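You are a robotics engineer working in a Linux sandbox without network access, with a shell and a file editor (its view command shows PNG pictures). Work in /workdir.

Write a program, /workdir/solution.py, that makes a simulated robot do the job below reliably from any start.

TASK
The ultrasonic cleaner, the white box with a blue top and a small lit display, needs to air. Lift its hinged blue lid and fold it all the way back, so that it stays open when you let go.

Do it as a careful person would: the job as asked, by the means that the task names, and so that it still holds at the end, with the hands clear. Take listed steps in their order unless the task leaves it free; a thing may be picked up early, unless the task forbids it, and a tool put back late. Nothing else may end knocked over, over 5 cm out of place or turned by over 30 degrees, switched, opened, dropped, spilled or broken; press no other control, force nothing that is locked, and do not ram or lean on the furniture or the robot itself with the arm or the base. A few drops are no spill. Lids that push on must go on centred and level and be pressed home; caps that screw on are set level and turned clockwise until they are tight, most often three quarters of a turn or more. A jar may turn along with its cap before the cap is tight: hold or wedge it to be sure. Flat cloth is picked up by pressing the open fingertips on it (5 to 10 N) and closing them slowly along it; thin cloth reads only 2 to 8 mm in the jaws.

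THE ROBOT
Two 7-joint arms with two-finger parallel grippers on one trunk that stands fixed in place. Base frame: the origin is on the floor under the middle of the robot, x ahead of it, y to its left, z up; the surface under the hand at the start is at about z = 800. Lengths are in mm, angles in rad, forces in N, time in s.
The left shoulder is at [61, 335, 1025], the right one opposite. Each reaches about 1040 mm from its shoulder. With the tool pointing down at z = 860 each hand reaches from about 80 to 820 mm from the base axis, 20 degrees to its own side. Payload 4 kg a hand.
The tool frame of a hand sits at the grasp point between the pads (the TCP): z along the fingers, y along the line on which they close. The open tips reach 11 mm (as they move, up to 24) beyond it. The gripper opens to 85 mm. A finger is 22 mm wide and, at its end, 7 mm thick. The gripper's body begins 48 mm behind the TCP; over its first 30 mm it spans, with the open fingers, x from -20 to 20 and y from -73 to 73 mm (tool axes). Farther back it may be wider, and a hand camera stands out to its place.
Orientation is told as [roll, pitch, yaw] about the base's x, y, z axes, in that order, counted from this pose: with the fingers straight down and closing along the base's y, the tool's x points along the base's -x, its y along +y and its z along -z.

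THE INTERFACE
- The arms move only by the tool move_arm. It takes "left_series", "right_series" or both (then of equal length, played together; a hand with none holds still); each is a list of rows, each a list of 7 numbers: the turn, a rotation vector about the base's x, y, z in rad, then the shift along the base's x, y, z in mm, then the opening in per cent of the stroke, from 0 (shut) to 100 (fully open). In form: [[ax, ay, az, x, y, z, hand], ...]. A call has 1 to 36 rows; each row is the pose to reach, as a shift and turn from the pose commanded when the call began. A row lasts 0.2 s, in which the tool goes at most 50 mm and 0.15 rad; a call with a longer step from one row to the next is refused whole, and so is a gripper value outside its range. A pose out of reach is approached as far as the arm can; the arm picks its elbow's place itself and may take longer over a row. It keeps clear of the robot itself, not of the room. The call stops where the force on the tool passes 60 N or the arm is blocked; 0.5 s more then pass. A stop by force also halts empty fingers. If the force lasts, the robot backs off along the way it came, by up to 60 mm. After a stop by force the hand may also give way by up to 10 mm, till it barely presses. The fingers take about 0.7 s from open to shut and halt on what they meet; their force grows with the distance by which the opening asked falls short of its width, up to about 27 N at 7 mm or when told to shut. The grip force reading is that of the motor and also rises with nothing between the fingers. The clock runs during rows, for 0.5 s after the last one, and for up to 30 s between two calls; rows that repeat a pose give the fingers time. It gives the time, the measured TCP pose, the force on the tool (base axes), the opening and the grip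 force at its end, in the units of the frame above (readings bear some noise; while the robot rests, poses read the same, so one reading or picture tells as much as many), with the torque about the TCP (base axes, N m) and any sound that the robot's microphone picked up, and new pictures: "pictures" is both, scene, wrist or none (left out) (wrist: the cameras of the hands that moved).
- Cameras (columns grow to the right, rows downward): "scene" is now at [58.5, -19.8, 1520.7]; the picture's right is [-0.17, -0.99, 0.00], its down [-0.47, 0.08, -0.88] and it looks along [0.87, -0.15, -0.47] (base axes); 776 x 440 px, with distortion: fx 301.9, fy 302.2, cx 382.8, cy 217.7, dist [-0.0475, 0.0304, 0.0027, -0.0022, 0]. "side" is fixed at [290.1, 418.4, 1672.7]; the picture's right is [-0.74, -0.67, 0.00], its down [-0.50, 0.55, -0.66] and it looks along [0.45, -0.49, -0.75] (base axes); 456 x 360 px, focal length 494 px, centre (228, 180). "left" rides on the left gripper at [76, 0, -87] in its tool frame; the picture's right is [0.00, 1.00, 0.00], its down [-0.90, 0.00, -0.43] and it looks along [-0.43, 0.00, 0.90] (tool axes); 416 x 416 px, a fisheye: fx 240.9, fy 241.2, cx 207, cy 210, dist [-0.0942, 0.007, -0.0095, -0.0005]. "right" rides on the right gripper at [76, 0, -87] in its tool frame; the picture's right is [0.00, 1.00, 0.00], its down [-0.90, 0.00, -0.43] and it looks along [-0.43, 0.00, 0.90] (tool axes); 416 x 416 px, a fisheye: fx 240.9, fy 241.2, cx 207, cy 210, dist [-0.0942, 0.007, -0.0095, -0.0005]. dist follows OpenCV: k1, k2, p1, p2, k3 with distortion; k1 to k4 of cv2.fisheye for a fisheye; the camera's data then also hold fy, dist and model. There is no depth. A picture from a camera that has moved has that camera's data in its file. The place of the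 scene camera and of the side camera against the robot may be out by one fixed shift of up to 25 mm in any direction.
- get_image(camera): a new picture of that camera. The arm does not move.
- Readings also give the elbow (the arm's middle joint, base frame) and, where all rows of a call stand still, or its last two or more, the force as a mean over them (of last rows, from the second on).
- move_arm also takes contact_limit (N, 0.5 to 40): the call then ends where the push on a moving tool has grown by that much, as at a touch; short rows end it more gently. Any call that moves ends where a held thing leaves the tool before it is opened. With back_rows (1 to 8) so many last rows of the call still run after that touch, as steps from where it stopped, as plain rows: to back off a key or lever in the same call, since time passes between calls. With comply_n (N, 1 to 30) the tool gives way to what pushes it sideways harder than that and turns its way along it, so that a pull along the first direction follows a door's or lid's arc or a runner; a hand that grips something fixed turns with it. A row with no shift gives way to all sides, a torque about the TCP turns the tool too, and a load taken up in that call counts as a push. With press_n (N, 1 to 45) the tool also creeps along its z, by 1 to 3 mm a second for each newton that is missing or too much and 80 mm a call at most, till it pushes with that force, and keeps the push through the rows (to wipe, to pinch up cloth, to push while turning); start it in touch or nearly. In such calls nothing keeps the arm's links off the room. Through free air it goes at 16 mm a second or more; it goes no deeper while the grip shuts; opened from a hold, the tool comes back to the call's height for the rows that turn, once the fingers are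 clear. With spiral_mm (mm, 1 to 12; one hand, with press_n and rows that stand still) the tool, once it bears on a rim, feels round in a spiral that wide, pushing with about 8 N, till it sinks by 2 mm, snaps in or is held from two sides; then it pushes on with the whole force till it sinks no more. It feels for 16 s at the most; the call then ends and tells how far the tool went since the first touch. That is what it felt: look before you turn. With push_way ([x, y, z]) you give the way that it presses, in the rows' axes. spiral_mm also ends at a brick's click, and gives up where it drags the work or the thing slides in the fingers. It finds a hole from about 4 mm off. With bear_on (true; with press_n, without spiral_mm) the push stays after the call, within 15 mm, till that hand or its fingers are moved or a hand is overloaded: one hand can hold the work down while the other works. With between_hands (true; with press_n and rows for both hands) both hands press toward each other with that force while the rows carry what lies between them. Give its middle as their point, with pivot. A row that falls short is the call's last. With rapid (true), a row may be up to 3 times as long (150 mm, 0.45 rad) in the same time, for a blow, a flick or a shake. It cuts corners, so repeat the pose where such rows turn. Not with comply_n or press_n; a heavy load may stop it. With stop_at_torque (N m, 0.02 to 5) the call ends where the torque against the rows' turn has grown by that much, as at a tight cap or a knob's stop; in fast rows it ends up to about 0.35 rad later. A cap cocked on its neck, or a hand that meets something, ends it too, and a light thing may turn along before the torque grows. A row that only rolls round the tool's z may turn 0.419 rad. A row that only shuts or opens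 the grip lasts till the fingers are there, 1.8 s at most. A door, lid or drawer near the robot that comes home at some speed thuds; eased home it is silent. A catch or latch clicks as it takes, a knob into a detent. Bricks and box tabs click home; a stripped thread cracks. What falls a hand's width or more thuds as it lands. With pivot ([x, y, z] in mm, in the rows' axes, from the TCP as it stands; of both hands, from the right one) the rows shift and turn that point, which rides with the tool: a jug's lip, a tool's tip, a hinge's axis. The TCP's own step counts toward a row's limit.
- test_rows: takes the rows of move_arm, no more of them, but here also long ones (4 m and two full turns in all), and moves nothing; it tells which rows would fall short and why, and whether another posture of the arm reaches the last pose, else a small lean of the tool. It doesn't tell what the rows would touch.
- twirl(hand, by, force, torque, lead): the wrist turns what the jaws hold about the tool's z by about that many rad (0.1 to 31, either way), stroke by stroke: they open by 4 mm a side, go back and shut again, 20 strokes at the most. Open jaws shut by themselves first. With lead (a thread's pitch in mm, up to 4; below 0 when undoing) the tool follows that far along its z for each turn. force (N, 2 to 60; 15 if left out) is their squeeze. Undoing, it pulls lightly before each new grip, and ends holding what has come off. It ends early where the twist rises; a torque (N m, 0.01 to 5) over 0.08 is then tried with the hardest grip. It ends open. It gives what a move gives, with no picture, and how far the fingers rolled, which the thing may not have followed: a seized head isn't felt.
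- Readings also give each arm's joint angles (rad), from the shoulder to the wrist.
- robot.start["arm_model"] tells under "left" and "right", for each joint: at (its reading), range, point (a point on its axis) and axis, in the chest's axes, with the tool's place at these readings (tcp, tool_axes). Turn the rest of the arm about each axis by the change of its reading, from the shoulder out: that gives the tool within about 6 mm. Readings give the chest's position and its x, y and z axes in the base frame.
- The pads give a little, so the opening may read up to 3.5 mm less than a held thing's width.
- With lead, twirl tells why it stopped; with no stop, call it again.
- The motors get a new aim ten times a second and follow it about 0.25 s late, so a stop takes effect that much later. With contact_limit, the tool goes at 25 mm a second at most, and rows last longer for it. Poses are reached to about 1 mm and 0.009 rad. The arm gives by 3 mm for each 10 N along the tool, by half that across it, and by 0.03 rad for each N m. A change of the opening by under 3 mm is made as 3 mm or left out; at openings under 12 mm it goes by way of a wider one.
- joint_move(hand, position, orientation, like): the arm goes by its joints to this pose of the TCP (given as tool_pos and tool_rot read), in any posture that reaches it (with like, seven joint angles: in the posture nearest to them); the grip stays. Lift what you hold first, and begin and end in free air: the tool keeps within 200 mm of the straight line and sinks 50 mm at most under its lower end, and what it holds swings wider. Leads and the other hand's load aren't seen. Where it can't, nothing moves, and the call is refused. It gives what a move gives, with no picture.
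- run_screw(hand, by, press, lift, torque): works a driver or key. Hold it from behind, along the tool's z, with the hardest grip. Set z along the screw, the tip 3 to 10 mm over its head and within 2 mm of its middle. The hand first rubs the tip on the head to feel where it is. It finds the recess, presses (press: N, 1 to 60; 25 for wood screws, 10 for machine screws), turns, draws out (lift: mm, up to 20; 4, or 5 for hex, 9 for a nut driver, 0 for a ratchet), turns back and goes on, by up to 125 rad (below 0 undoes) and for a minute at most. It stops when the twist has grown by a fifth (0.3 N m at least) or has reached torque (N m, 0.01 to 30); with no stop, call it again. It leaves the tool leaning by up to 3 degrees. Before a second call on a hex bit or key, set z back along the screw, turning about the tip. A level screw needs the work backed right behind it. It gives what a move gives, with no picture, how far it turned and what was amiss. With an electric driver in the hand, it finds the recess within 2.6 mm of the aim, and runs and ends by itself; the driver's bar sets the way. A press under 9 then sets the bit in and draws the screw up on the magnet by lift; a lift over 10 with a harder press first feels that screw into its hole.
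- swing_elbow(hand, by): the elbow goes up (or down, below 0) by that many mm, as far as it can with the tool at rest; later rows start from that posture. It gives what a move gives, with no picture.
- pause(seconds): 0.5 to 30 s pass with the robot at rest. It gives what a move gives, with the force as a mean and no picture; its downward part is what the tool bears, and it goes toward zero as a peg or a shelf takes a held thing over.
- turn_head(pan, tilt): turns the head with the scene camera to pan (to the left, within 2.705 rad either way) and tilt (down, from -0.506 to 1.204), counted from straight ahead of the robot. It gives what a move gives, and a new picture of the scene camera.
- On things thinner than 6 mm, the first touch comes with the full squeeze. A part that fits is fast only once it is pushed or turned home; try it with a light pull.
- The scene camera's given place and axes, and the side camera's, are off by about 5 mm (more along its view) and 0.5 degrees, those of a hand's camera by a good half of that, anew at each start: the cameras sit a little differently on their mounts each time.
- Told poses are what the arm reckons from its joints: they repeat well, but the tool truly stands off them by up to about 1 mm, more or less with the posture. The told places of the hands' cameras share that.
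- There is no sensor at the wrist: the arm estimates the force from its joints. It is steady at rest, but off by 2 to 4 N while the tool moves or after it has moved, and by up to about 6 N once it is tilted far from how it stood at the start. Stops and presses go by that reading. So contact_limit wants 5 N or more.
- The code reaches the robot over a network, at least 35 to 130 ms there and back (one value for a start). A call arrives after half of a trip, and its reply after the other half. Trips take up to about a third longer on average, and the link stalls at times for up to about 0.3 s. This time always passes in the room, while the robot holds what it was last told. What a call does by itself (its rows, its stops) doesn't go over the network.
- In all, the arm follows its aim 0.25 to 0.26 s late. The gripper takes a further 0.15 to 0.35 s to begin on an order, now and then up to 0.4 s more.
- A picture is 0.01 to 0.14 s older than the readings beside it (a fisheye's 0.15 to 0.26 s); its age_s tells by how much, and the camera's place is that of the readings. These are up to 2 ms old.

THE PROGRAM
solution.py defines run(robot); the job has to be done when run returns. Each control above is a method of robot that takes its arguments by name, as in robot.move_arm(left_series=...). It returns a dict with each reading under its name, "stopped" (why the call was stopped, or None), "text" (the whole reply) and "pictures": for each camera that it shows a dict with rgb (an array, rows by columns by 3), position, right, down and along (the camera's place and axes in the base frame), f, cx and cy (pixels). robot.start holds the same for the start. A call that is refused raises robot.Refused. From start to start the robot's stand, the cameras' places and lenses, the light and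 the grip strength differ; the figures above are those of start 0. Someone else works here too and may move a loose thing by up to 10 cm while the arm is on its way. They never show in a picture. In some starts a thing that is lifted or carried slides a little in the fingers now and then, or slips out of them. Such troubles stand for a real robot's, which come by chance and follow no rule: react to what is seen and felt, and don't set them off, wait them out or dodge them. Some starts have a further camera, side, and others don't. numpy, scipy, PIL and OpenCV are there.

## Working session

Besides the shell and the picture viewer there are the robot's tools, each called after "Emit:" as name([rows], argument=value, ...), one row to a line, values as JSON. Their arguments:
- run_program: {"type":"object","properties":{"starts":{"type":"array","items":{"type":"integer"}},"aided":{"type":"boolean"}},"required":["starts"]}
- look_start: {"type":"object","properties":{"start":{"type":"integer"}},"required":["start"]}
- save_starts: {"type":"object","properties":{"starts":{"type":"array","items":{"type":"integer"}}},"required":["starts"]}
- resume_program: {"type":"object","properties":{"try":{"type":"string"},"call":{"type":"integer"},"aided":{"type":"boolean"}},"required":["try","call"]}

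Start 0 reads:
time: 0.0
left_tool_pos: [349.3, 140.7, 1158.5]
left_tool_rot: [0.0, -0.002, -0.002]
left_contact_force: [0.0, 0.0, 0.0]
left_torque: [0.0, 0.0, 0.0]
left_finger_gap: 85.2
left_gripper_force: 0.0
left_joint angles: [0.136, 0.099, -0.499, 1.407, 0.049, 1.646, 2.513]
left_elbow: [98.9, 331.0, 1444.0]
right_tool_pos: [363.2, -97.6, 1181.0]
right_tool_rot: [0.0, 0.0, 0.0]
right_contact_force: [0.0, 0.0, 0.0]
right_torque: [0.0, 0.0, 0.0]
right_finger_gap: 85.2
right_gripper_force: 0.0
right_joint angles: [0.616, 0.173, -0.044, 1.234, 0.007, 1.735, 2.484]
right_elbow: [122.0, -293.0, 1439.0]
chest position: [-0.2, 0.1, 1024.9]
chest axes: [[1.0, -0.0002, 0.0], [0.0002, 1.0, 0.0], [0.0, 0.0, 1.0]]
head pan, tilt: [-0.171, 0.492]
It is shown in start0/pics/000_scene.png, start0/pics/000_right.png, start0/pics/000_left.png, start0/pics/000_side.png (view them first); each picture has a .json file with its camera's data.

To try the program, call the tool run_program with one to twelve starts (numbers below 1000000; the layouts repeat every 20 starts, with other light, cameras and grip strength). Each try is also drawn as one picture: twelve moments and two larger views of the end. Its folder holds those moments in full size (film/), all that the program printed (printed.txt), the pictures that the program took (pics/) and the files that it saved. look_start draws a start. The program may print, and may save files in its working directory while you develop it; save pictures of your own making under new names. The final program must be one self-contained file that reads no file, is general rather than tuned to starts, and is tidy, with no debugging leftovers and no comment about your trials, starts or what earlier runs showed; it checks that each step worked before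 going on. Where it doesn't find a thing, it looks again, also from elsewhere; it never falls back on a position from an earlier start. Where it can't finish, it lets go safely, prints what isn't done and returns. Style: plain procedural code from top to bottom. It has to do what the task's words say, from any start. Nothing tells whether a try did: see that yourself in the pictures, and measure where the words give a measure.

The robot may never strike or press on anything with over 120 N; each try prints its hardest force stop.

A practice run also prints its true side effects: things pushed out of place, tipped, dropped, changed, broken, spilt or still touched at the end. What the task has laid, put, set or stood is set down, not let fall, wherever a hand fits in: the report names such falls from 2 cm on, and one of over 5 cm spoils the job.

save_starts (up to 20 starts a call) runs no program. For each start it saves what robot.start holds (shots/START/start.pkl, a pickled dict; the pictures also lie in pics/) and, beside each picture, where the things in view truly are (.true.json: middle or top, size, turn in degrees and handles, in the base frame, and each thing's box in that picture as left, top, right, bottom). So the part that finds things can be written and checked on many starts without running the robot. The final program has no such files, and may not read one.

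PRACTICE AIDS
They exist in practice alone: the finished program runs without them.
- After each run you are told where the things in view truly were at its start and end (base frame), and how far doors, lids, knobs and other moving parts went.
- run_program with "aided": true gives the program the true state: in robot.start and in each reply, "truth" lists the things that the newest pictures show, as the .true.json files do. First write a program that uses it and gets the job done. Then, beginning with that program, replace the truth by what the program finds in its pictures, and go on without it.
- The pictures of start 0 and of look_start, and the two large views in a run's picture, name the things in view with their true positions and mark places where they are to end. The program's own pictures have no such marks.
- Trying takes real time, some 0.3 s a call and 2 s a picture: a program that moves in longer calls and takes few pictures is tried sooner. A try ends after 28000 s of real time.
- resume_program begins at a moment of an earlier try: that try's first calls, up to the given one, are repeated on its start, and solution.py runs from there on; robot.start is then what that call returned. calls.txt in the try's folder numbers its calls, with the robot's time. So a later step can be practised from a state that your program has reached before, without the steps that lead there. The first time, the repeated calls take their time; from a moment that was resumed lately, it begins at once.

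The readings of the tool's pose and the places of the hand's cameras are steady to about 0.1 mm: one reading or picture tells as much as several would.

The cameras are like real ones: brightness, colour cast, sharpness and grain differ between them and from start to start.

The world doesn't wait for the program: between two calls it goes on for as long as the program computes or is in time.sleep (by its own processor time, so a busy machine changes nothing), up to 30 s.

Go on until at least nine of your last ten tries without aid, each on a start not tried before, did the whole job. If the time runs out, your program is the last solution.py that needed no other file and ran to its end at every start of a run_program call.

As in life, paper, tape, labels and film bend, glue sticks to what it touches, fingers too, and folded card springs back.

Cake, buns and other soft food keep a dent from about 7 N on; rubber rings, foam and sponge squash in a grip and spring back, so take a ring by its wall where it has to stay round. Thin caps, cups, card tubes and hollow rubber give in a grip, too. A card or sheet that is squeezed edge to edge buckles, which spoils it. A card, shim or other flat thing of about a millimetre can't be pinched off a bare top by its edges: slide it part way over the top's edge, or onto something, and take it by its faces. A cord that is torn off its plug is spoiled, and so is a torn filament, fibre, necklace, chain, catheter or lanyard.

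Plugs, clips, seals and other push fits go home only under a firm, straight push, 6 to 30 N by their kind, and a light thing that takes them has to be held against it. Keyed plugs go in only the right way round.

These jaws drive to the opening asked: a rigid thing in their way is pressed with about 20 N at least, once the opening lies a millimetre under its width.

```bash
cd /workdir; ls -laR . | head -50; cat start0/pics/*.json
```

```text
.:
total 16
drwxr-xr-x  4 agent agent 4096 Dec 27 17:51 .
drwxr-xr-x 22 root  root  4096 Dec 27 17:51 ..
drwxr-xr-x  2 agent agent 4096 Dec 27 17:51 pics
drwxr-xr-x  3 agent agent 4096 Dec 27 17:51 start0

./pics:
total 8
drwxr-xr-x 2 agent agent 4096 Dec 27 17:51 .
drwxr-xr-x 4 agent agent 4096 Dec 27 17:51 ..

./start0:
total 12
drwxr-xr-x 3 agent agent 4096 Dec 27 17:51 .
drwxr-xr-x 4 agent agent 4096 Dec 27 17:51 ..
drwxr-xr-x 2 agent agent 4096 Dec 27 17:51 pics

./start0/pics:
total 1116
drwxr-xr-x 2 agent agent   4096 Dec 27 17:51 .
drwxr-xr-x 3 agent agent   4096 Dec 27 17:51 ..
-rw-r--r-- 1 agent agent    268 Jan  1  1970 000_left.json
-rw-r--r-- 1 agent agent 200754 Jan  1  1970 000_left.png
-rw-r--r-- 1 agent agent    272 Jan  1  1970 000_right.json
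-rw-r--r-- 1 agent agent 234414 Jan  1  1970 000_right.png
-rw-r--r-- 1 agent agent    274 Jan  1  1970 000_scene.json
-rw-r--r-- 1 agent agent 418488 Jan  1  1970 000_scene.png
-rw-r--r-- 1 agent agent    195 Jan  1  1970 000_side.json
-rw-r--r-- 1 agent agent 251269 Jan  1  1970 000_side.png
{"position": [273.3, 139.9, 1244.5], "right": [0.0001, 1.0, -0.0003], "down": [0.9023, 0.0, 0.4311], "along": [0.4311, -0.0003, -0.9023], "f": 240.9, "cx": 207.0, "cy": 210.0, "fy": 241.2, "dist": [-0.0942, 0.007, -0.0095, -0.0005], "model": "fisheye", "age_s": 0.178}{"position": [287.0, -97.2, 1267.1], "right": [-0.0009, 1.0, -0.0009], "down": [0.9031, 0.0012, 0.4293], "along": [0.4293, -0.0004, -0.9031], "f": 240.9, "cx": 207.0, "cy": 210.0, "fy": 241.2, "dist": [-0.0942, 0.007, -0.0095, -0.0005], "model": "fisheye", "age_s": 0.176}{"position": [58.5, -19.8, 1520.7], "right": [-0.1701, -0.9854, 0.0], "down": [-0.4663, 0.0805, -0.881], "along": [0.8681, -0.1498, -0.4732], "f": 301.9, "cx": 382.8, "cy": 217.7, "fy": 302.2, "dist": [-0.0475, 0.0304, 0.0027, -0.0022, 0], "model": "radial", "age_s": 0.121}{"position": [290.1, 418.4, 1672.7], "right": [-0.7399, -0.6727, 0.0], "down": [-0.5027, 0.5529, -0.6645], "along": [0.447, -0.4916, -0.7473], "f": 494.5, "cx": 228.0, "cy": 180.0, "age_s": 0.13}
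```

View /workdir/start0/pics/000_scene.png

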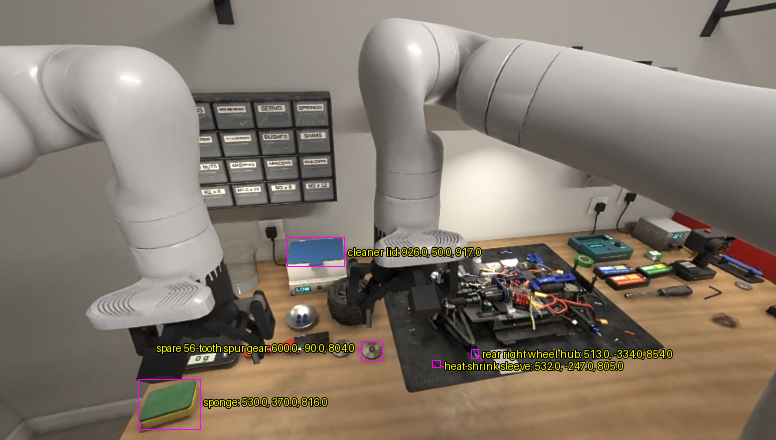

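View /workdir/start0/pics/000_right.png

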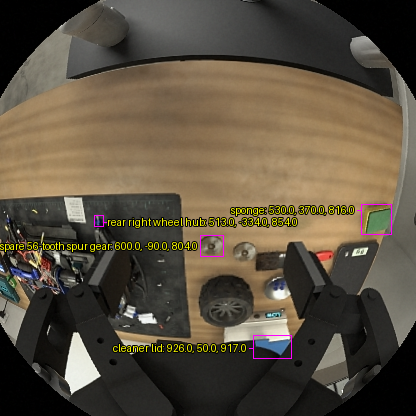

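View /workdir/start0/pics/000_left.png

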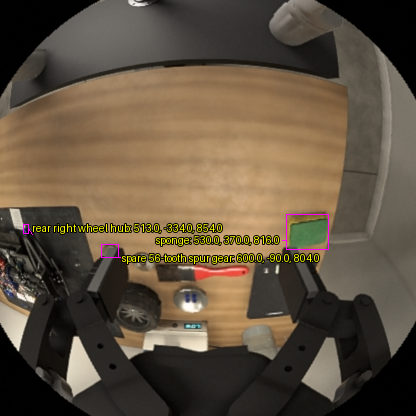

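View /workdir/start0/pics/000_side.png

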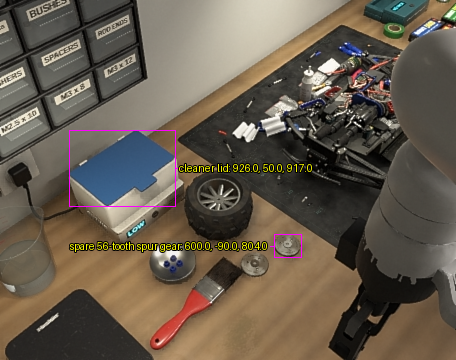

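Emit:
save_starts(starts=[0,1,2,3,4,5,6,7,8,9,10,11,12,13,14,15,16,17,18,19])

```text
shots/0: start.pkl, pics/000_scene.true.json, pics/000_right.true.json, pics/000_left.true.json, pics/000_side.true.json
shots/1: start.pkl, pics/000_scene.true.json, pics/000_right.true.json, pics/000_left.true.json, pics/000_side.true.json
shots/2: start.pkl, pics/000_scene.true.json, pics/000_right.true.json, pics/000_left.true.json, pics/000_side.true.json
shots/3: start.pkl, pics/000_scene.true.json, pics/000_right.true.json, pics/000_left.true.json, pics/000_side.true.json
shots/4: start.pkl, pics/000_scene.true.json, pics/000_right.true.json, pics/000_left.true.json, pics/000_side.true.json
shots/5: start.pkl, pics/000_scene.true.json, pics/000_right.true.json, pics/000_left.true.json, pics/000_side.true.json
shots/6: start.pkl, pics/000_scene.true.json, pics/000_right.true.json, pics/000_left.true.json, pics/000_side.true.json
shots/7: start.pkl, pics/000_scene.true.json, pics/000_right.true.json, pics/000_left.true.json, pics/000_side.true.json
shots/8: start.pkl, pics/000_scene.true.json, pics/000_right.true.json, pics/000_left.true.json, pics/000_side.true.json
shots/9: start.pkl, pics/000_scene.true.json, pics/000_right.true.json, pics/000_left.true.json, pics/000_side.true.json
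shots/10: start.pkl, pics/000_scene.true.json, pics/000_right.true.json, pics/000_left.true.json, pics/000_side.true.json
shots/11: start.pkl, pics/000_scene.true.json, pics/000_right.true.json, pics/000_left.true.json, pics/000_side.true.json
shots/12: start.pkl, pics/000_scene.true.json, pics/000_right.true.json, pics/000_left.true.json, pics/000_side.true.json
shots/13: start.pkl, pics/000_scene.true.json, pics/000_right.true.json, pics/000_left.true.json, pics/000_side.true.json
shots/14: start.pkl, pics/000_scene.true.json, pics/000_right.true.json, pics/000_left.true.json, pics/000_side.true.json
shots/15: start.pkl, pics/000_scene.true.json, pics/000_right.true.json, pics/000_left.true.json, pics/000_side.true.json
shots/16: start.pkl, pics/000_scene.true.json, pics/000_right.true.json, pics/000_left.true.json, pics/000_side.true.json
shots/17: start.pkl, pics/000_scene.true.json, pics/000_right.true.json, pics/000_left.true.json, pics/000_side.true.json
shots/18: start.pkl, pics/000_scene.true.json, pics/000_right.true.json, pics/000_left.true.json, pics/000_side.true.json
shots/19: start.pkl, pics/000_scene.true.json, pics/000_right.true.json, pics/000_left.true.json, pics/000_side.true.json
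```

```bash
cd /workdir; ls shots/0 shots/0/pics; cat shots/0/pics/000_scene.true.json; python3 -c "
import pickle,json,numpy as np
s=pickle.load(open('shots/0/start.pkl','rb'))
for k,v in s.items():
    if k!='pictures': print(k,':',v)
for c,p in s['pictures'].items():
    print(c,{k:(v if k!='rgb' else v.shape) for k,v in p.items()})
for i in range(20):
    s=pickle.load(open(f'shots/{i}/start.pkl','rb'))
    print(i,list(s['pictures']),s['left_tool_pos'],s['right_tool_pos'],s.get('head pan, tilt'), s['chest position'])
    for c in s['pictures']:
        t=json.load(open(f'shots/{i}/pics/000_{c}.true.json'))
        t=t if isinstance(t,list) else t.get('things',t)
        for o in t:
            if 'clean' in json.dumps(o) and c=='scene': print('   ',c,o)
"; nproc; python3 -c "import cv2,scipy;print(cv2.__version__,scipy.__version__)"
```

```text
shots/0:
pics
start.pkl

shots/0/pics:
000_left.json
000_left.png
000_left.true.json
000_right.json
000_right.png
000_right.true.json
000_scene.json
000_scene.png
000_scene.true.json
000_side.json
000_side.png
000_side.true.json
{"time_s": 0.0, "things": [{"name": "cleaner lid", "centre": [926.0, 50.0, 917.0], "handles": [[855.0, 50.0, 917.0]], "moves": "turns", "axis": [0.0, 1.0, 0.0], "pivot": [996.0, 50.0, 915.0], "now": -0.0, "shut_open": [0.0, 100.0], "box": [287, 237, 344, 266]}, {"name": "rear right wheel hub", "centre": [513.0, -334.0, 854.0], "moves": "turns", "axis": [1.0, 0.0, 0.0], "pivot": [518.0, -334.0, 854.0], "now": 0.0, "shut_open": [0.0, 360.0], "box": [471, 349, 478, 358]}, {"name": "heat-shrink sleeve", "centre": [532.0, -247.0, 805.0], "size": [15.0, 20.0, 6.0], "yaw": -94.0, "tilt": 30, "foot_top_z": [796.0, 813.0], "box": [432, 360, 440, 367]}, {"name": "spare 56-tooth spur gear", "centre": [600.0, -90.0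, 804.0], "size": [52.0, 52.0, 9.0], "yaw": -90.0, "tilt": 0, "foot_top_z": [800.0, 809.0], "box": [361, 341, 382, 360]}, {"name": "sponge", "centre": [530.0, 370.0, 816.0], "corners": [[566.0, 330.0, 803.0], [553.0, 418.0, 803.0], [494.0, 410.0, 817.0], [507.0, 321.0, 829.0]], "top_z": 832.0, "box": [138, 379, 200, 429]}]}stopped : None
text : time: 0.0
left_tool_pos: [349.3, 140.7, 1158.5]
left_tool_rot: [0.0, -0.002, -0.002]
left_contact_force: [0.0, 0.0, 0.0]
left_torque: [0.0, 0.0, 0.0]
left_finger_gap: 85.2
left_gripper_force: 0.0
left_joint angles: [0.136, 0.099, -0.499, 1.407, 0.049, 1.646, 2.513]
left_elbow: [98.9, 331.0, 1444.0]
right_tool_pos: [363.2, -97.6, 1181.0]
right_tool_rot: [0.0, 0.0, 0.0]
right_contact_force: [0.0, 0.0, 0.0]
right_torque: [0.0, 0.0, 0.0]
right_finger_gap: 85.2
right_gripper_force: 0.0
right_joint angles: [0.616, 0.173, -0.044, 1.234, 0.007, 1.735, 2.484]
right_elbow: [122.0, -293.0, 1439.0]
chest position: [-0.2, 0.1, 1024.9]
chest axes: [[1.0, -0.0002, 0.0], [0.0002, 1.0, 0.0], [0.0, 0.0, 1.0]]
head pan, tilt: [-0.171, 0.492]
time : 0.0
left_tool_pos : [349.3, 140.7, 1158.5]
left_tool_rot : [0.0, -0.002, -0.002]
left_contact_force : [0.0, 0.0, 0.0]
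left_torque : [0.0, 0.0, 0.0]
left_finger_gap : 85.2
left_gripper_force : 0.0
left_joint angles : [0.136, 0.099, -0.499, 1.407, 0.049, 1.646, 2.513]
left_elbow : [98.9, 331.0, 1444.0]
right_tool_pos : [363.2, -97.6, 1181.0]
right_tool_rot : [0.0, 0.0, 0.0]
right_contact_force : [0.0, 0.0, 0.0]
right_torque : [0.0, 0.0, 0.0]
right_finger_gap : 85.2
right_gripper_force : 0.0
right_joint angles : [0.616, 0.173, -0.044, 1.234, 0.007, 1.735, 2.484]
right_elbow : [122.0, -293.0, 1439.0]
chest position : [-0.2, 0.1, 1024.9]
chest axes : [[1.0, -0.0002, 0.0], [0.0002, 1.0, 0.0], [0.0, 0.0, 1.0]]
head pan, tilt : [-0.171, 0.492]
arm_model : {'left': {'at': [0.13631, 0.09966, -0.49882, 1.40691, 0.04922, 1.6455, 2.5131], 'range': [[-3.05433, 3.05433], [-2.19911, 2.19911], [-3.05433, 3.05433], [0.03491, 2.53073], [-3.05433, 3.05433], [-2.04204, 2.04204], [-3.05433, 3.05433]], 'point': [[60.0, 330.0, -128.4], [60.7, 335.3, 0.0], [82.3, 338.8, 209.3], [99.3, 330.8, 419.0], [263.5, 203.3, 435.2], [348.8, 141.0, 443.2], [349.1, 140.9, 275.8]], 'axis': [[0.0, 0.0, -1.0], [0.1359, 0.9907, 0.0], [0.0986, -0.0135, 0.995], [0.591, 0.8052, -0.0476], [0.806, -0.5871, 0.0762], [0.5887, 0.8084, 0.0014], [0.0021, 0.0002, -1.0]], 'slides': [False, False, False, False, False, False, False], 'tcp': [349.4, 140.9, 133.7], 'tool_axes': [[-1.0, 0.0009, -0.0021], [0.0009, 1.0, 0.0002], [0.0021, 0.0002, -1.0]]}, 'right': {'at': [0.61628, 0.17296, -0.04433, 1.2343, 0.00785, 1.73433, 2.48308], 'range': [[-3.05433, 3.05433], [-2.19911, 2.19911], [-3.05433, 3.05433], [0.03491, 2.53073], [-3.05433, 3.05433], [-2.04204, 2.04204], [-3.05433, 3.05433]], 'point': [[60.0, -330.0, -128.4], [63.1, -334.4, 0.0], [96.3, -318.7, 207.2], [122.0, -292.7, 414.5], [280.7, -161.8, 448.5], [363.2, -97.7, 465.8], [363.1, -97.5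, 298.3]], 'axis': [[0.0, 0.0, 1.0], [-0.578, 0.816, 0.0], [-0.1404, -0.0995, -0.9851], [-0.6131, 0.7899, 0.0076], [-0.7802, -0.604, -0.1629], [-0.6121, 0.7908, -0.0001], [-0.0001, 0.0, 1.0]], 'slides': [False, False, False, False, False, False, False], 'tcp': [363.2, -97.5, 156.3], 'tool_axes': [[-1.0, -0.0002, -0.0001], [-0.0002, 1.0, 0.0], [0.0001, 0.0, -1.0]]}}
scene {'position': array([  58.5,  -19.8, 1520.7]), 'right': array([-0.1701, -0.9854,  0.    ]), 'down': array([-0.4663,  0.0805, -0.881 ]), 'along': array([ 0.8681, -0.1498, -0.4732]), 'f': 301.9, 'cx': 382.8, 'cy': 217.7, 'fy': 302.2, 'dist': array([-0.0475,  0.0304,  0.0027, -0.0022,  0.    ]), 'model': 'radial', 'age_s': 0.121, 'rgb': (440, 776, 3)}
right {'position': array([ 287. ,  -97.2, 1267.1]), 'right': array([-9.e-04,  1.e+00, -9.e-04]), 'down': array([0.9031, 0.0012, 0.4293]), 'along': array([ 4.293e-01, -4.000e-04, -9.031e-01]), 'f': 240.9, 'cx': 207.0, 'cy': 210.0, 'fy': 241.2, 'dist': array([-0.0942,  0.007 , -0.0095, -0.0005]), 'model': 'fisheye', 'age_s': 0.176, 'rgb': (416, 416, 3)}
left {'position': array([ 273.3,  139.9, 1244.5]), 'right': array([ 1.e-04,  1.e+00, -3.e-04]), 'down': array([0.9023, 0.    , 0.4311]), 'along': array([ 4.311e-01, -3.000e-04, -9.023e-01]), 'f': 240.9, 'cx': 207.0, 'cy': 210.0, 'fy': 241.2, 'dist': array([-0.0942,  0.007 , -0.0095, -0.0005]), 'model': 'fisheye', 'age_s': 0.178, 'rgb': (416, 416, 3)}
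side {'position': array([ 290.1,  418.4, 1672.7]), 'right': array([-0.7399, -0.6727,  0.    ]), 'down': array([-0.5027,  0.5529, -0.6645]), 'along': array([ 0.447 , -0.4916, -0.7473]), 'f': 494.5, 'cx': 228.0, 'cy': 180.0, 'age_s': 0.13, 'rgb': (360, 456, 3)}
0 ['scene', 'right', 'left', 'side'] [349.3, 140.7, 1158.5] [363.2, -97.6, 1181.0] [-0.171, 0.492] [-0.2, 0.1, 1024.9]
    scene {'name': 'cleaner lid', 'centre': [926.0, 50.0, 917.0], 'handles': [[855.0, 50.0, 917.0]], 'moves': 'turns', 'axis': [0.0, 1.0, 0.0], 'pivot': [996.0, 50.0, 915.0], 'now': -0.0, 'shut_open': [0.0, 100.0], 'box': [287, 237, 344, 266]}
1 ['scene', 'right', 'left', 'side'] [358.9, 111.6, 1158.7] [408.9, -210.0, 1158.4] [-0.286, 0.764] [0.1, 0.0, 1024.8]
    scene {'name': 'cleaner lid', 'centre': [926.0, -100.0, 917.0], 'handles': [[855.0, -100.0, 917.0]], 'moves': 'turns', 'axis': [0.0, 1.0, 0.0], 'pivot': [996.0, -100.0, 915.0], 'now': -0.0, 'shut_open': [0.0, 100.0], 'box': [302, 146, 358, 174]}
2 ['scene', 'right', 'left', 'side'] [381.1, 256.8, 1158.3] [362.0, -101.7, 1185.3] [0.047, 0.374] [-0.0, 0.0, 1024.7]
    scene {'name': 'cleaner lid', 'centre': [926.0, 100.0, 917.0], 'handles': [[855.0, 100.0, 917.0]], 'moves': 'turns', 'axis': [0.0, 1.0, 0.0], 'pivot': [996.0, 100.0, 915.0], 'now': -0.0, 'shut_open': [0.0, 100.0], 'box': [339, 281, 397, 309]}
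3 ['scene', 'right', 'left', 'side'] [331.2, 178.7, 1224.9] [346.4, -146.7, 1222.9] [0.019, 0.476] [0.0, -0.0, 1024.8]
    scene {'name': 'cleaner lid', 'centre': [926.0, 50.0, 917.0], 'handles': [[855.0, 50.0, 917.0]], 'moves': 'turns', 'axis': [0.0, 1.0, 0.0], 'pivot': [996.0, 50.0, 915.0], 'now': -0.0, 'shut_open': [0.0, 100.0], 'box': [336, 248, 401, 278]}
4 ['scene', 'right', 'left', 'side'] [362.5, 101.4, 1158.2] [339.0, -163.4, 1187.9] [-0.176, 0.389] [-0.3, -0.2, 1024.6]
    scene {'name': 'cleaner lid', 'centre': [926.0, -100.0, 917.0], 'handles': [[855.0, -100.0, 917.0]], 'moves': 'turns', 'axis': [0.0, 1.0, 0.0], 'pivot': [996.0, -100.0, 915.0], 'now': -0.0, 'shut_open': [0.0, 100.0], 'box': [340, 263, 392, 289]}
5 ['scene', 'right', 'left', 'side'] [415.7, 196.9, 1158.2] [354.8, -124.8, 1194.1] [-0.171, 0.576] [-0.1, 0.0, 1024.8]
    scene {'name': 'cleaner lid', 'centre': [926.0, 100.0, 917.0], 'handles': [[855.0, 100.0, 917.0]], 'moves': 'turns', 'axis': [0.0, 1.0, 0.0], 'pivot': [996.0, 100.0, 915.0], 'now': -0.0, 'shut_open': [0.0, 100.0], 'box': [246, 209, 317, 244]}
6 ['scene', 'right', 'left', 'side'] [421.5, 183.3, 1158.3] [358.8, -112.1, 1157.6] [0.045, 0.368] [-0.1, -0.1, 1024.8]
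    scene {'name': 'cleaner lid', 'centre': [926.0, 50.0, 917.0], 'handles': [[855.0, 50.0, 917.0]], 'moves': 'turns', 'axis': [0.0, 1.0, 0.0], 'pivot': [996.0, 50.0, 915.0], 'now': -0.0, 'shut_open': [0.0, 100.0], 'box': [347, 281, 408, 312]}
7 ['scene', 'right', 'left', 'side'] [362.7, 100.4, 1158.1] [341.1, -158.4, 1191.2] [0.073, 0.681] [0.2, 0.0, 1024.7]
    scene {'name': 'cleaner lid', 'centre': [926.0, -100.0, 917.0], 'handles': [[855.0, -100.0, 917.0]], 'moves': 'turns', 'axis': [0.0, 1.0, 0.0], 'pivot': [996.0, -100.0, 915.0], 'now': -0.0, 'shut_open': [0.0, 100.0], 'box': [410, 171, 473, 200]}
8 ['scene', 'right', 'left', 'side'] [415.6, 196.4, 1158.2] [361.9, -101.4, 1158.0] [-0.15, 0.457] [0.0, -0.1, 1024.7]
    scene {'name': 'cleaner lid', 'centre': [926.0, 100.0, 917.0], 'handles': [[855.0, 100.0, 917.0]], 'moves': 'turns', 'axis': [0.0, 1.0, 0.0], 'pivot': [996.0, 100.0, 915.0], 'now': -0.0, 'shut_open': [0.0, 100.0], 'box': [260, 254, 327, 286]}
9 ['scene', 'right', 'left', 'side'] [320.1, 195.8, 1207.3] [348.1, -142.4, 1158.8] [-0.279, 0.639] [0.0, -0.0, 1025.0]
    scene {'name': 'cleaner lid', 'centre': [926.0, 50.0, 917.0], 'handles': [[855.0, 50.0, 917.0]], 'moves': 'turns', 'axis': [0.0, 1.0, 0.0], 'pivot': [996.0, 50.0, 915.0], 'now': -0.0, 'shut_open': [0.0, 100.0], 'box': [226, 195, 299, 235]}
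10 ['scene', 'right', 'left', 'side'] [353.8, 127.4, 1157.9] [325.5, -188.2, 1211.7] [-0.298, 0.56] [0.1, -0.1, 1024.8]
    scene {'name': 'cleaner lid', 'centre': [926.0, -100.0, 917.0], 'handles': [[855.0, -100.0, 917.0]], 'moves': 'turns', 'axis': [0.0, 1.0, 0.0], 'pivot': [996.0, -100.0, 915.0], 'now': -0.0, 'shut_open': [0.0, 100.0], 'box': [278, 210, 349, 245]}
11 ['scene', 'right', 'left', 'side'] [391.3, 241.5, 1158.0] [368.5, -76.3, 1158.4] [-0.187, 0.459] [0.1, 0.1, 1024.7]
    scene {'name': 'cleaner lid', 'centre': [926.0, 100.0, 917.0], 'handles': [[855.0, 100.0, 917.0]], 'moves': 'turns', 'axis': [0.0, 1.0, 0.0], 'pivot': [996.0, 100.0, 915.0], 'now': -0.0, 'shut_open': [0.0, 100.0], 'box': [279, 249, 332, 276]}
12 ['scene', 'right', 'left', 'side'] [420.3, 185.2, 1158.2] [349.1, -140.4, 1212.6] [0.241, 0.55] [0.1, 0.0, 1024.8]
    scene {'name': 'cleaner lid', 'centre': [926.0, 50.0, 917.0], 'handles': [[855.0, 50.0, 917.0]], 'moves': 'turns', 'axis': [0.0, 1.0, 0.0], 'pivot': [996.0, 50.0, 915.0], 'now': -0.0, 'shut_open': [0.0, 100.0], 'box': [423, 219, 493, 254]}
13 ['scene', 'right', 'left', 'side'] [366.3, 86.6, 1158.0] [324.9, -189.9, 1228.5] [0.115, 0.483] [-0.0, 0.1, 1024.9]
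    scene {'name': 'cleaner lid', 'centre': [926.0, -100.0, 917.0], 'handles': [[855.0, -100.0, 917.0]], 'moves': 'turns', 'axis': [0.0, 1.0, 0.0], 'pivot': [996.0, -100.0, 915.0], 'now': -0.0, 'shut_open': [0.0, 100.0], 'box': [410, 240, 459, 264]}
14 ['scene', 'right', 'left', 'side'] [326.4, 185.9, 1203.9] [356.9, -120.2, 1158.5] [0.278, 0.607] [-0.0, -0.3, 1024.9]
    scene {'name': 'cleaner lid', 'centre': [926.0, 100.0, 917.0], 'handles': [[855.0, 100.0, 917.0]], 'moves': 'turns', 'axis': [0.0, 1.0, 0.0], 'pivot': [996.0, 100.0, 915.0], 'now': -0.0, 'shut_open': [0.0, 100.0], 'box': [408, 195, 473, 226]}
15 ['scene', 'right', 'left', 'side'] [421.5, 184.1, 1158.2] [365.3, -89.0, 1199.3] [0.328, 0.665] [-0.1, -0.1, 1024.8]
    scene {'name': 'cleaner lid', 'centre': [926.0, 100.0, 917.0], 'handles': [[855.0, 100.0, 917.0]], 'moves': 'turns', 'axis': [0.0, 1.0, 0.0], 'pivot': [996.0, 100.0, 915.0], 'now': -0.0, 'shut_open': [0.0, 100.0], 'box': [429, 176, 494, 210]}
16 ['scene', 'right', 'left', 'side'] [406.5, 215.5, 1158.0] [360.5, -106.6, 1158.1] [0.459, 0.426] [-0.0, -0.1, 1024.7]
    scene {'name': 'cleaner lid', 'centre': [926.0, 100.0, 917.0], 'handles': [[855.0, 100.0, 917.0]], 'moves': 'turns', 'axis': [0.0, 1.0, 0.0], 'pivot': [996.0, 100.0, 915.0], 'now': -0.0, 'shut_open': [0.0, 100.0], 'box': [450, 254, 507, 286]}
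17 ['scene', 'right', 'left', 'side'] [417.9, 192.0, 1158.3] [356.8, -118.5, 1157.6] [-0.127, 0.546] [0.1, 0.1, 1024.8]
    scene {'name': 'cleaner lid', 'centre': [926.0, 100.0, 917.0], 'handles': [[855.0, 100.0, 917.0]], 'moves': 'turns', 'axis': [0.0, 1.0, 0.0], 'pivot': [996.0, 100.0, 915.0], 'now': -0.0, 'shut_open': [0.0, 100.0], 'box': [278, 220, 338, 250]}
18 ['scene', 'right', 'left', 'side'] [391.6, 240.6, 1157.9] [363.6, -98.5, 1157.7] [0.038, 0.459] [-0.2, 0.1, 1024.7]
    scene {'name': 'cleaner lid', 'centre': [926.0, 100.0, 917.0], 'handles': [[855.0, 100.0, 917.0]], 'moves': 'turns', 'axis': [0.0, 1.0, 0.0], 'pivot': [996.0, 100.0, 915.0], 'now': -0.0, 'shut_open': [0.0, 100.0], 'box': [336, 252, 398, 282]}
19 ['scene', 'right', 'left', 'side'] [334.4, 171.5, 1196.1] [349.7, -139.8, 1157.7] [0.075, 0.449] [0.0, 0.1, 1024.9]
    scene {'name': 'cleaner lid', 'centre': [926.0, 100.0, 917.0], 'handles': [[855.0, 100.0, 917.0]], 'moves': 'turns', 'axis': [0.0, 1.0, 0.0], 'pivot': [996.0, 100.0, 915.0], 'now': -0.0, 'shut_open': [0.0, 100.0], 'box': [341, 253, 402, 283]}
2
4.12.0 1.16.1
```

```bash
cd /workdir; mkdir -p dev; python3 -c "
import pickle,numpy as np,cv2
for cam,cols,name in (('scene',2,'scene'),('side',4,'side')):
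    ims=[]
    for i in range(20):
        s=pickle.load(open(f'shots/{i}/start.pkl','rb'))
        im=s['pictures'][cam]['rgb'][:,:,::-1].copy()
        print(i,cam,im.shape,s['pictures'][cam]['position'],s['pictures'][cam]['f'])
        im=cv2.resize(im,(776,440) if cam=='scene' else (456,360))
        cv2.putText(im,str(i),(5,25),0,0.9,(0,255,255),2)
        ims.append(im)
    n=8 if cam=='scene' else 12
    for k in range(0,20,n):
        sub=ims[k:k+n]
        cv2.imwrite(f'dev/m_{name}_{k}.png',np.vstack([np.hstack(sub[j:j+cols]) for j in range(0,len(sub),cols)]))
"
```

```text
0 scene (440, 776, 3) [  58.5  -19.8 1520.7] 301.9
1 scene (440, 776, 3) [  42.7  -29.  1490.8] 295.7
2 scene (440, 776, 3) [  63.4    5.7 1534.7] 311.1
3 scene (440, 776, 3) [  60.8    2.1 1522.7] 353.7
4 scene (440, 776, 3) [  61.3  -21.  1532.9] 277.8
5 scene (440, 776, 3) [  55.4  -19.2 1511.3] 371.1
6 scene (440, 776, 3) [  63.5    5.5 1535.4] 338.6
7 scene (440, 776, 3) [  51.5    8.  1499.7] 345.5
8 scene (440, 776, 3) [  60.   -17.4 1524.8] 357.4
9 scene (440, 776, 3) [  49.8  -30.4 1504.3] 381.7
10 scene (440, 776, 3) [  52.6  -33.5 1512.9] 374.6
11 scene (440, 776, 3) [  59.3  -21.8 1524.7] 271.7
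12 scene (440, 776, 3) [  54.8   27.3 1514.1] 381.2
13 scene (440, 776, 3) [  59.8   13.3 1521.8] 272.3
14 scene (440, 776, 3) [  51.4   30.5 1507.8] 345.0
15 scene (440, 776, 3) [  46.9   35.  1501.2] 337.3
16 scene (440, 776, 3) [  50.    52.5 1528.5] 277.4
17 scene (440, 776, 3) [  57.4  -14.5 1514.5] 326.3
18 scene (440, 776, 3) [  61.3    4.6 1524.7] 339.9
19 scene (440, 776, 3) [  61.3    8.9 1525.9] 326.9
0 side (360, 456, 3) [ 290.1  418.4 1672.7] 494.5
1 side (360, 456, 3) [ 246.5 -562.3 1523.8] 494.5
2 side (360, 456, 3) [  84.7  792.5 1760.3] 494.5
3 side (360, 456, 3) [ 473.8  682.9 1495.5] 447.1
4 side (360, 456, 3) [ 111.7 -453.6 1506.1] 494.5
5 side (360, 456, 3) [ 191.2  525.5 1503.9] 494.5
6 side (360, 456, 3) [ 298.8 -524.7 1505.3] 494.5
7 side (360, 456, 3) [ 695.4  735.8 1289. ] 475.1
8 side (360, 456, 3) [ 704.9 -683.8 1360.6] 455.2
9 side (360, 456, 3) [  28.8  556.9 1917.7] 494.5
10 side (360, 456, 3) [ 215.6 -570.2 1508. ] 494.5
11 side (360, 456, 3) [ 177.6  824.8 1793.4] 494.5
12 side (360, 456, 3) [ 197.5  438.1 1587.4] 494.5
13 side (360, 456, 3) [ 211.7 -420.8 1663.6] 494.5
14 side (360, 456, 3) [ 458.9  655.6 1564.6] 494.5
15 side (360, 456, 3) [ 344.7  498.5 1653.8] 494.5
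16 side (360, 456, 3) [ 271.2  453.1 1650.5] 494.5
17 side (360, 456, 3) [ 249.5  449.9 1630.5] 494.5
18 side (360, 456, 3) [ 126.4  833.2 1738.6] 494.5
19 side (360, 456, 3) [ 242.1  366.8 1695.8] 494.5
```

View /workdir/dev/m_scene_0.png

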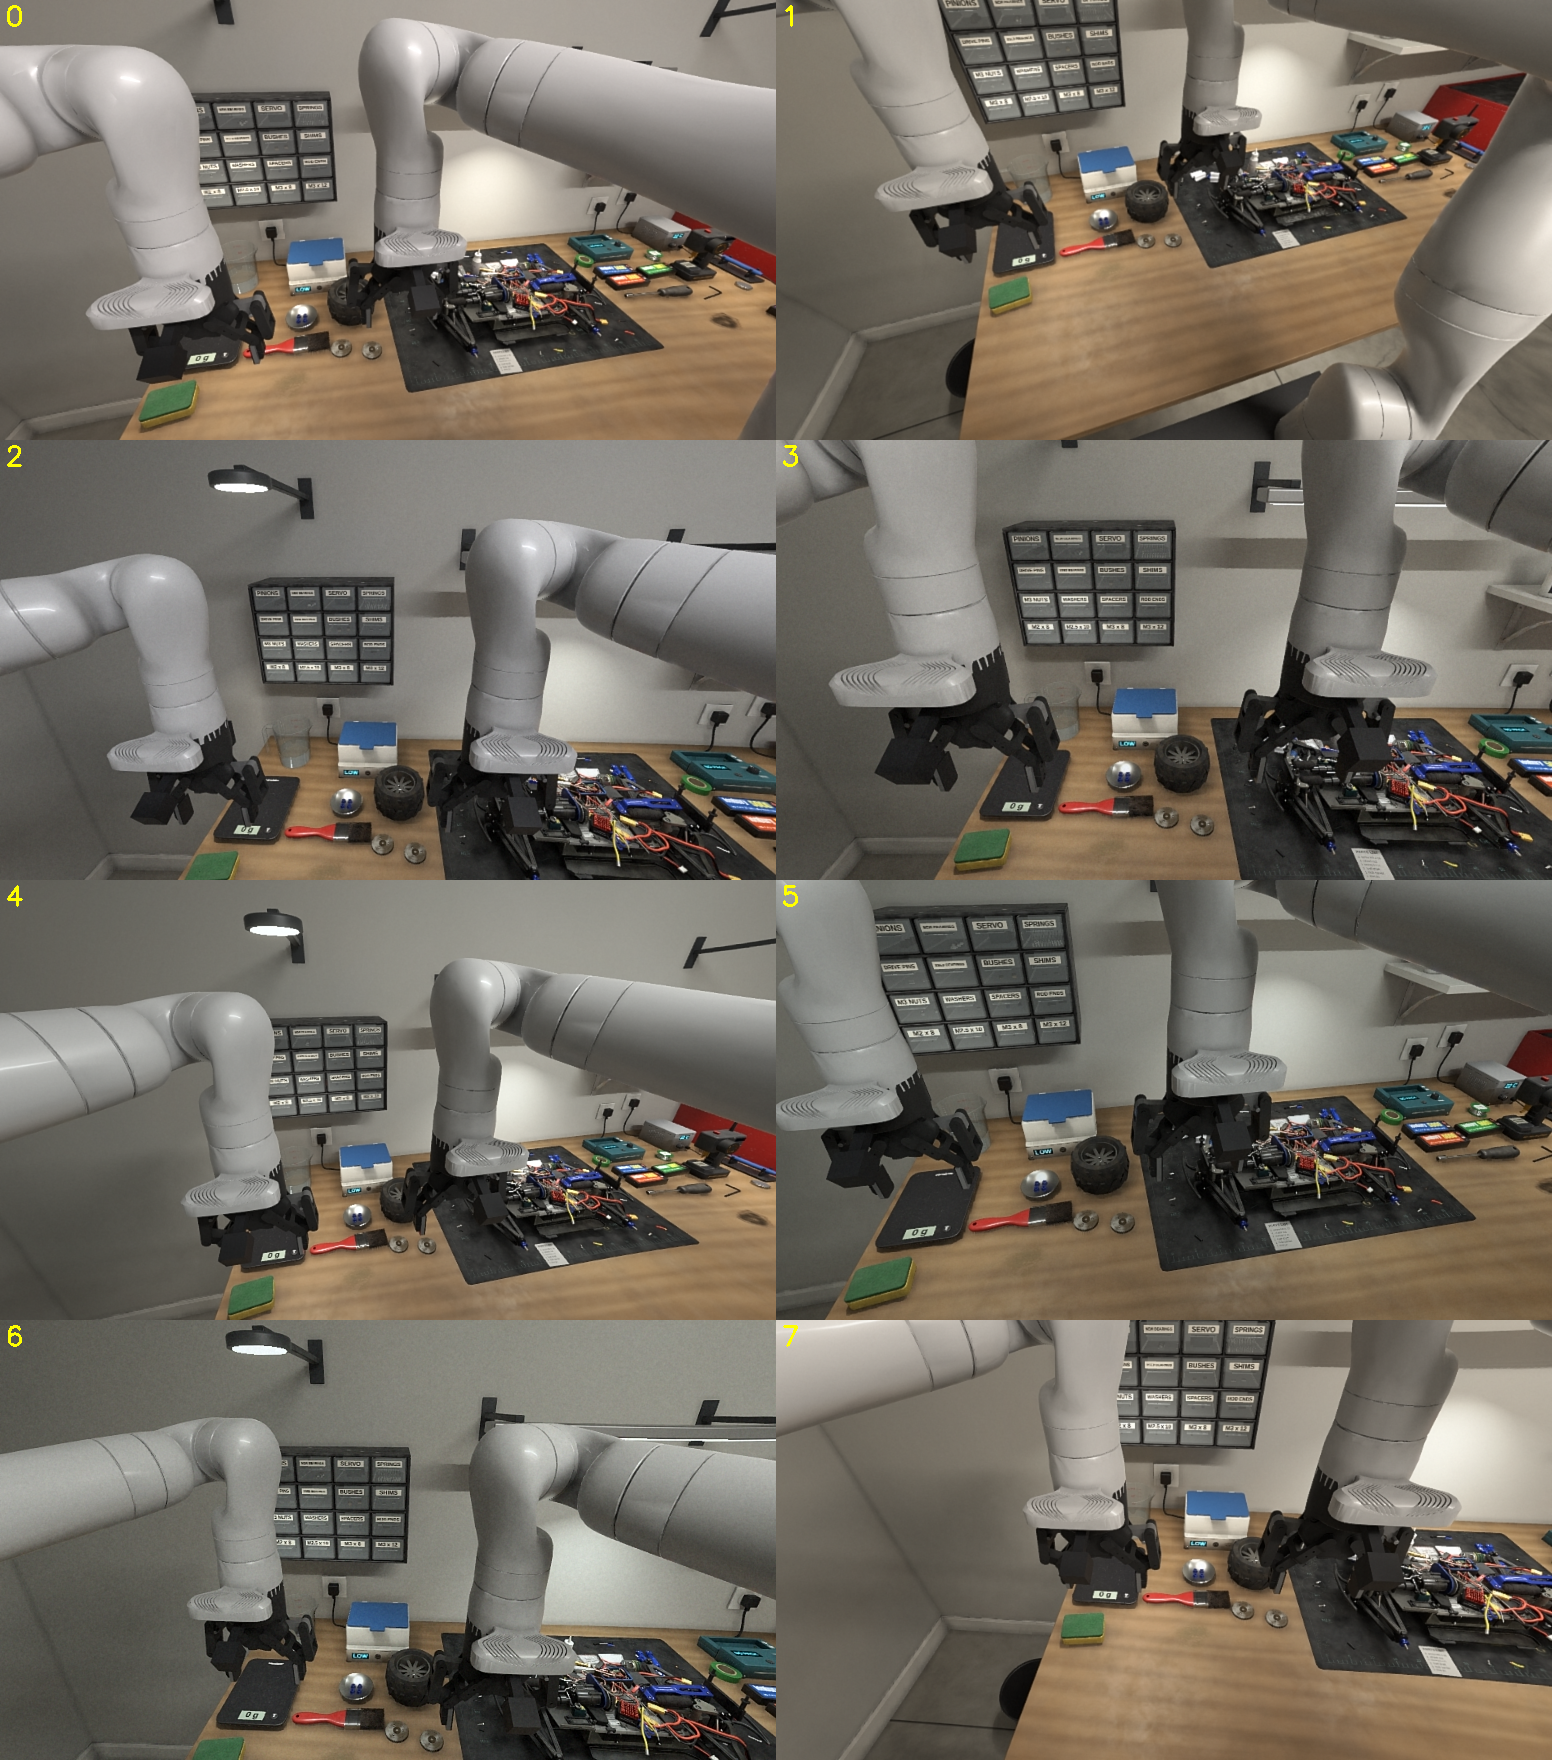

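View /workdir/dev/m_side_0.png

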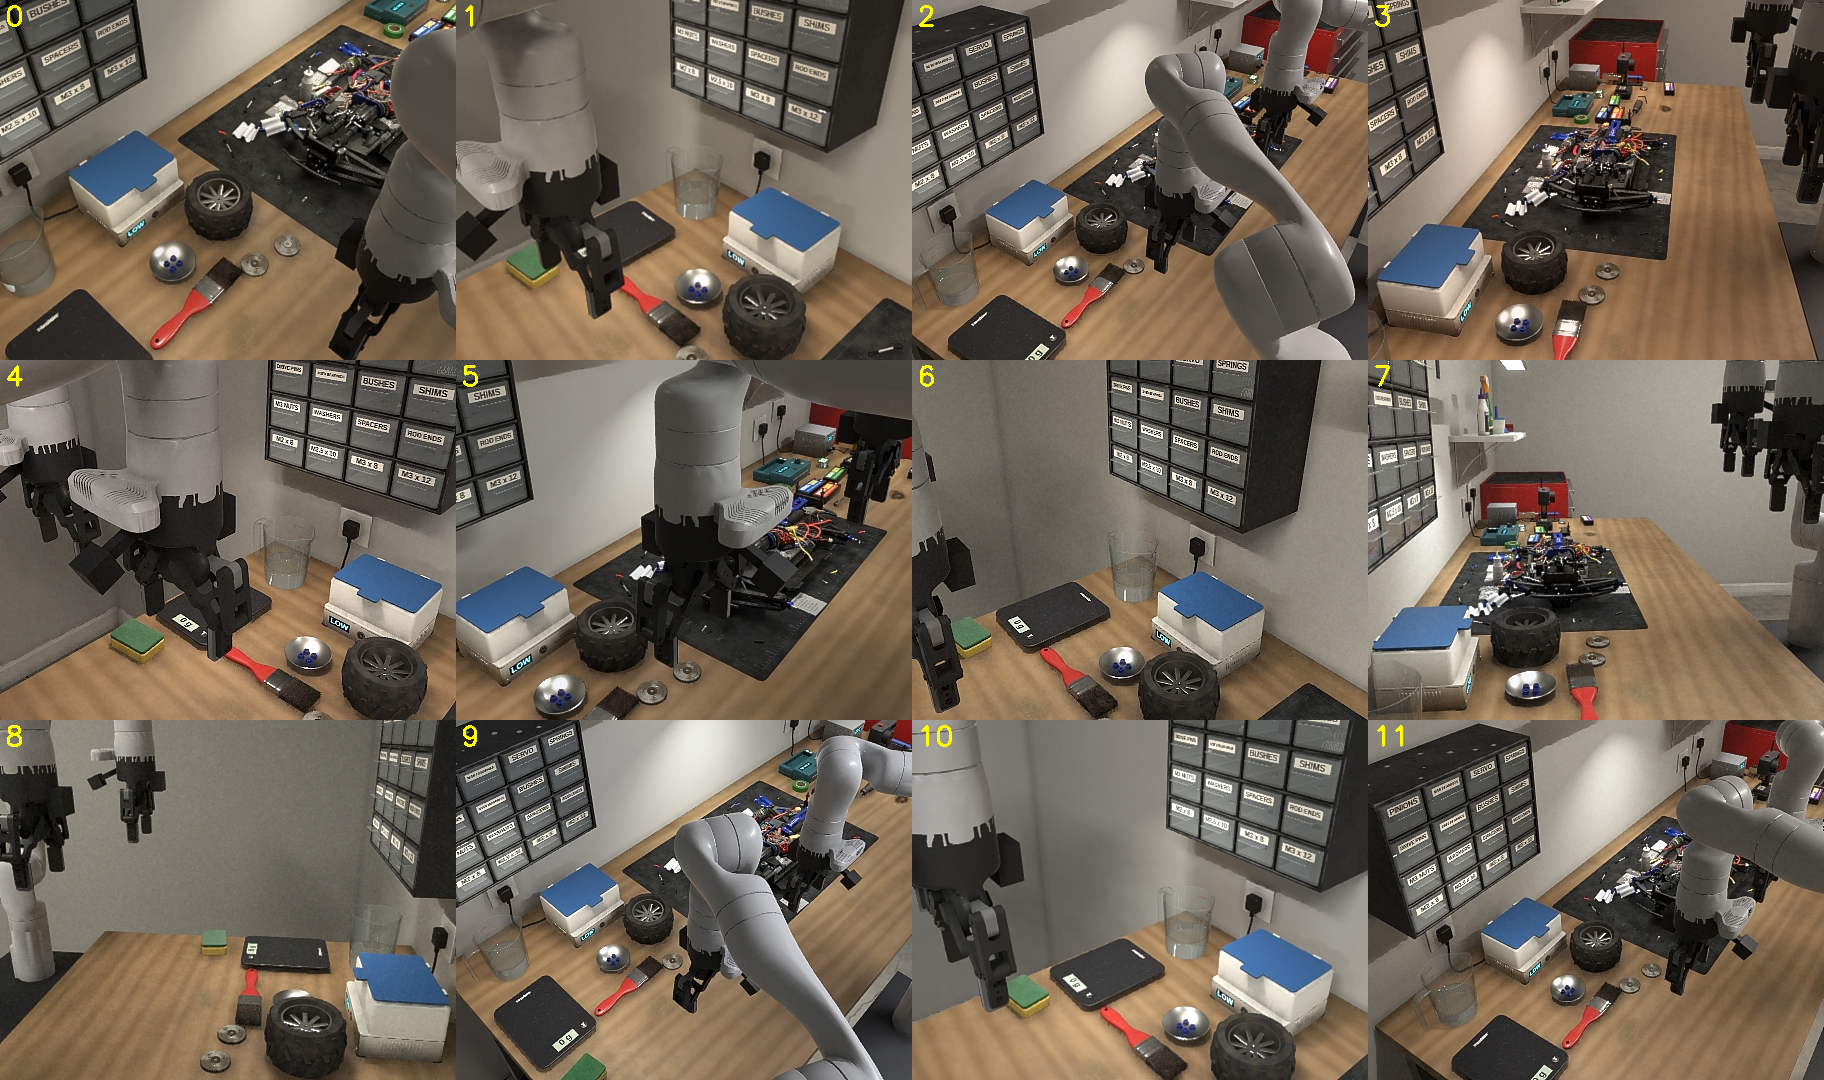

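```bash
cd /workdir; python3 -c "
import pickle,numpy as np,cv2,json
ims=[]
for i in [0,3,4,5,6,7,8,10,14,12,1,19]:
    s=pickle.load(open(f'shots/{i}/start.pkl','rb'))
    im=s['pictures']['side']['rgb'][:,:,::-1].copy()
    t=json.load(open(f'shots/{i}/pics/000_side.true.json'))['things']
    b=[o for o in t if 'clean' in o['name']]
    if not b: continue
    b=b[0]['box']
    cx,cy=(b[0]+b[2])//2,(b[1]+b[3])//2+15
    im=cv2.copyMakeBorder(im,100,100,100,100,0)
    c=im[cy+100-70:cy+100+70,cx+100-75:cx+100+75]
    c=cv2.resize(c,None,fx=3,fy=3,interpolation=cv2.INTER_CUBIC)
    cv2.putText(c,str(i),(5,25),0,0.9,(0,255,255),2)
    ims.append(c)
cv2.imwrite('dev/zoom.png',np.vstack([np.hstack(ims[j:j+4]) for j in range(0,12,4)]))
"; cat shots/*/pics/*.true.json | python3 -c "
import sys,re
print(set(re.findall(r'\"name\": \"([^\"]*)\"',sys.stdin.read())))"
```

```text
{'spare 58-tooth spur gear', 'heat-shrink sleeve', 'cleaner lid', 'paint brush', 'kitchen scale tare button', 'sponge', 'rear right wheel hub', 'spare 56-tooth spur gear'}
```

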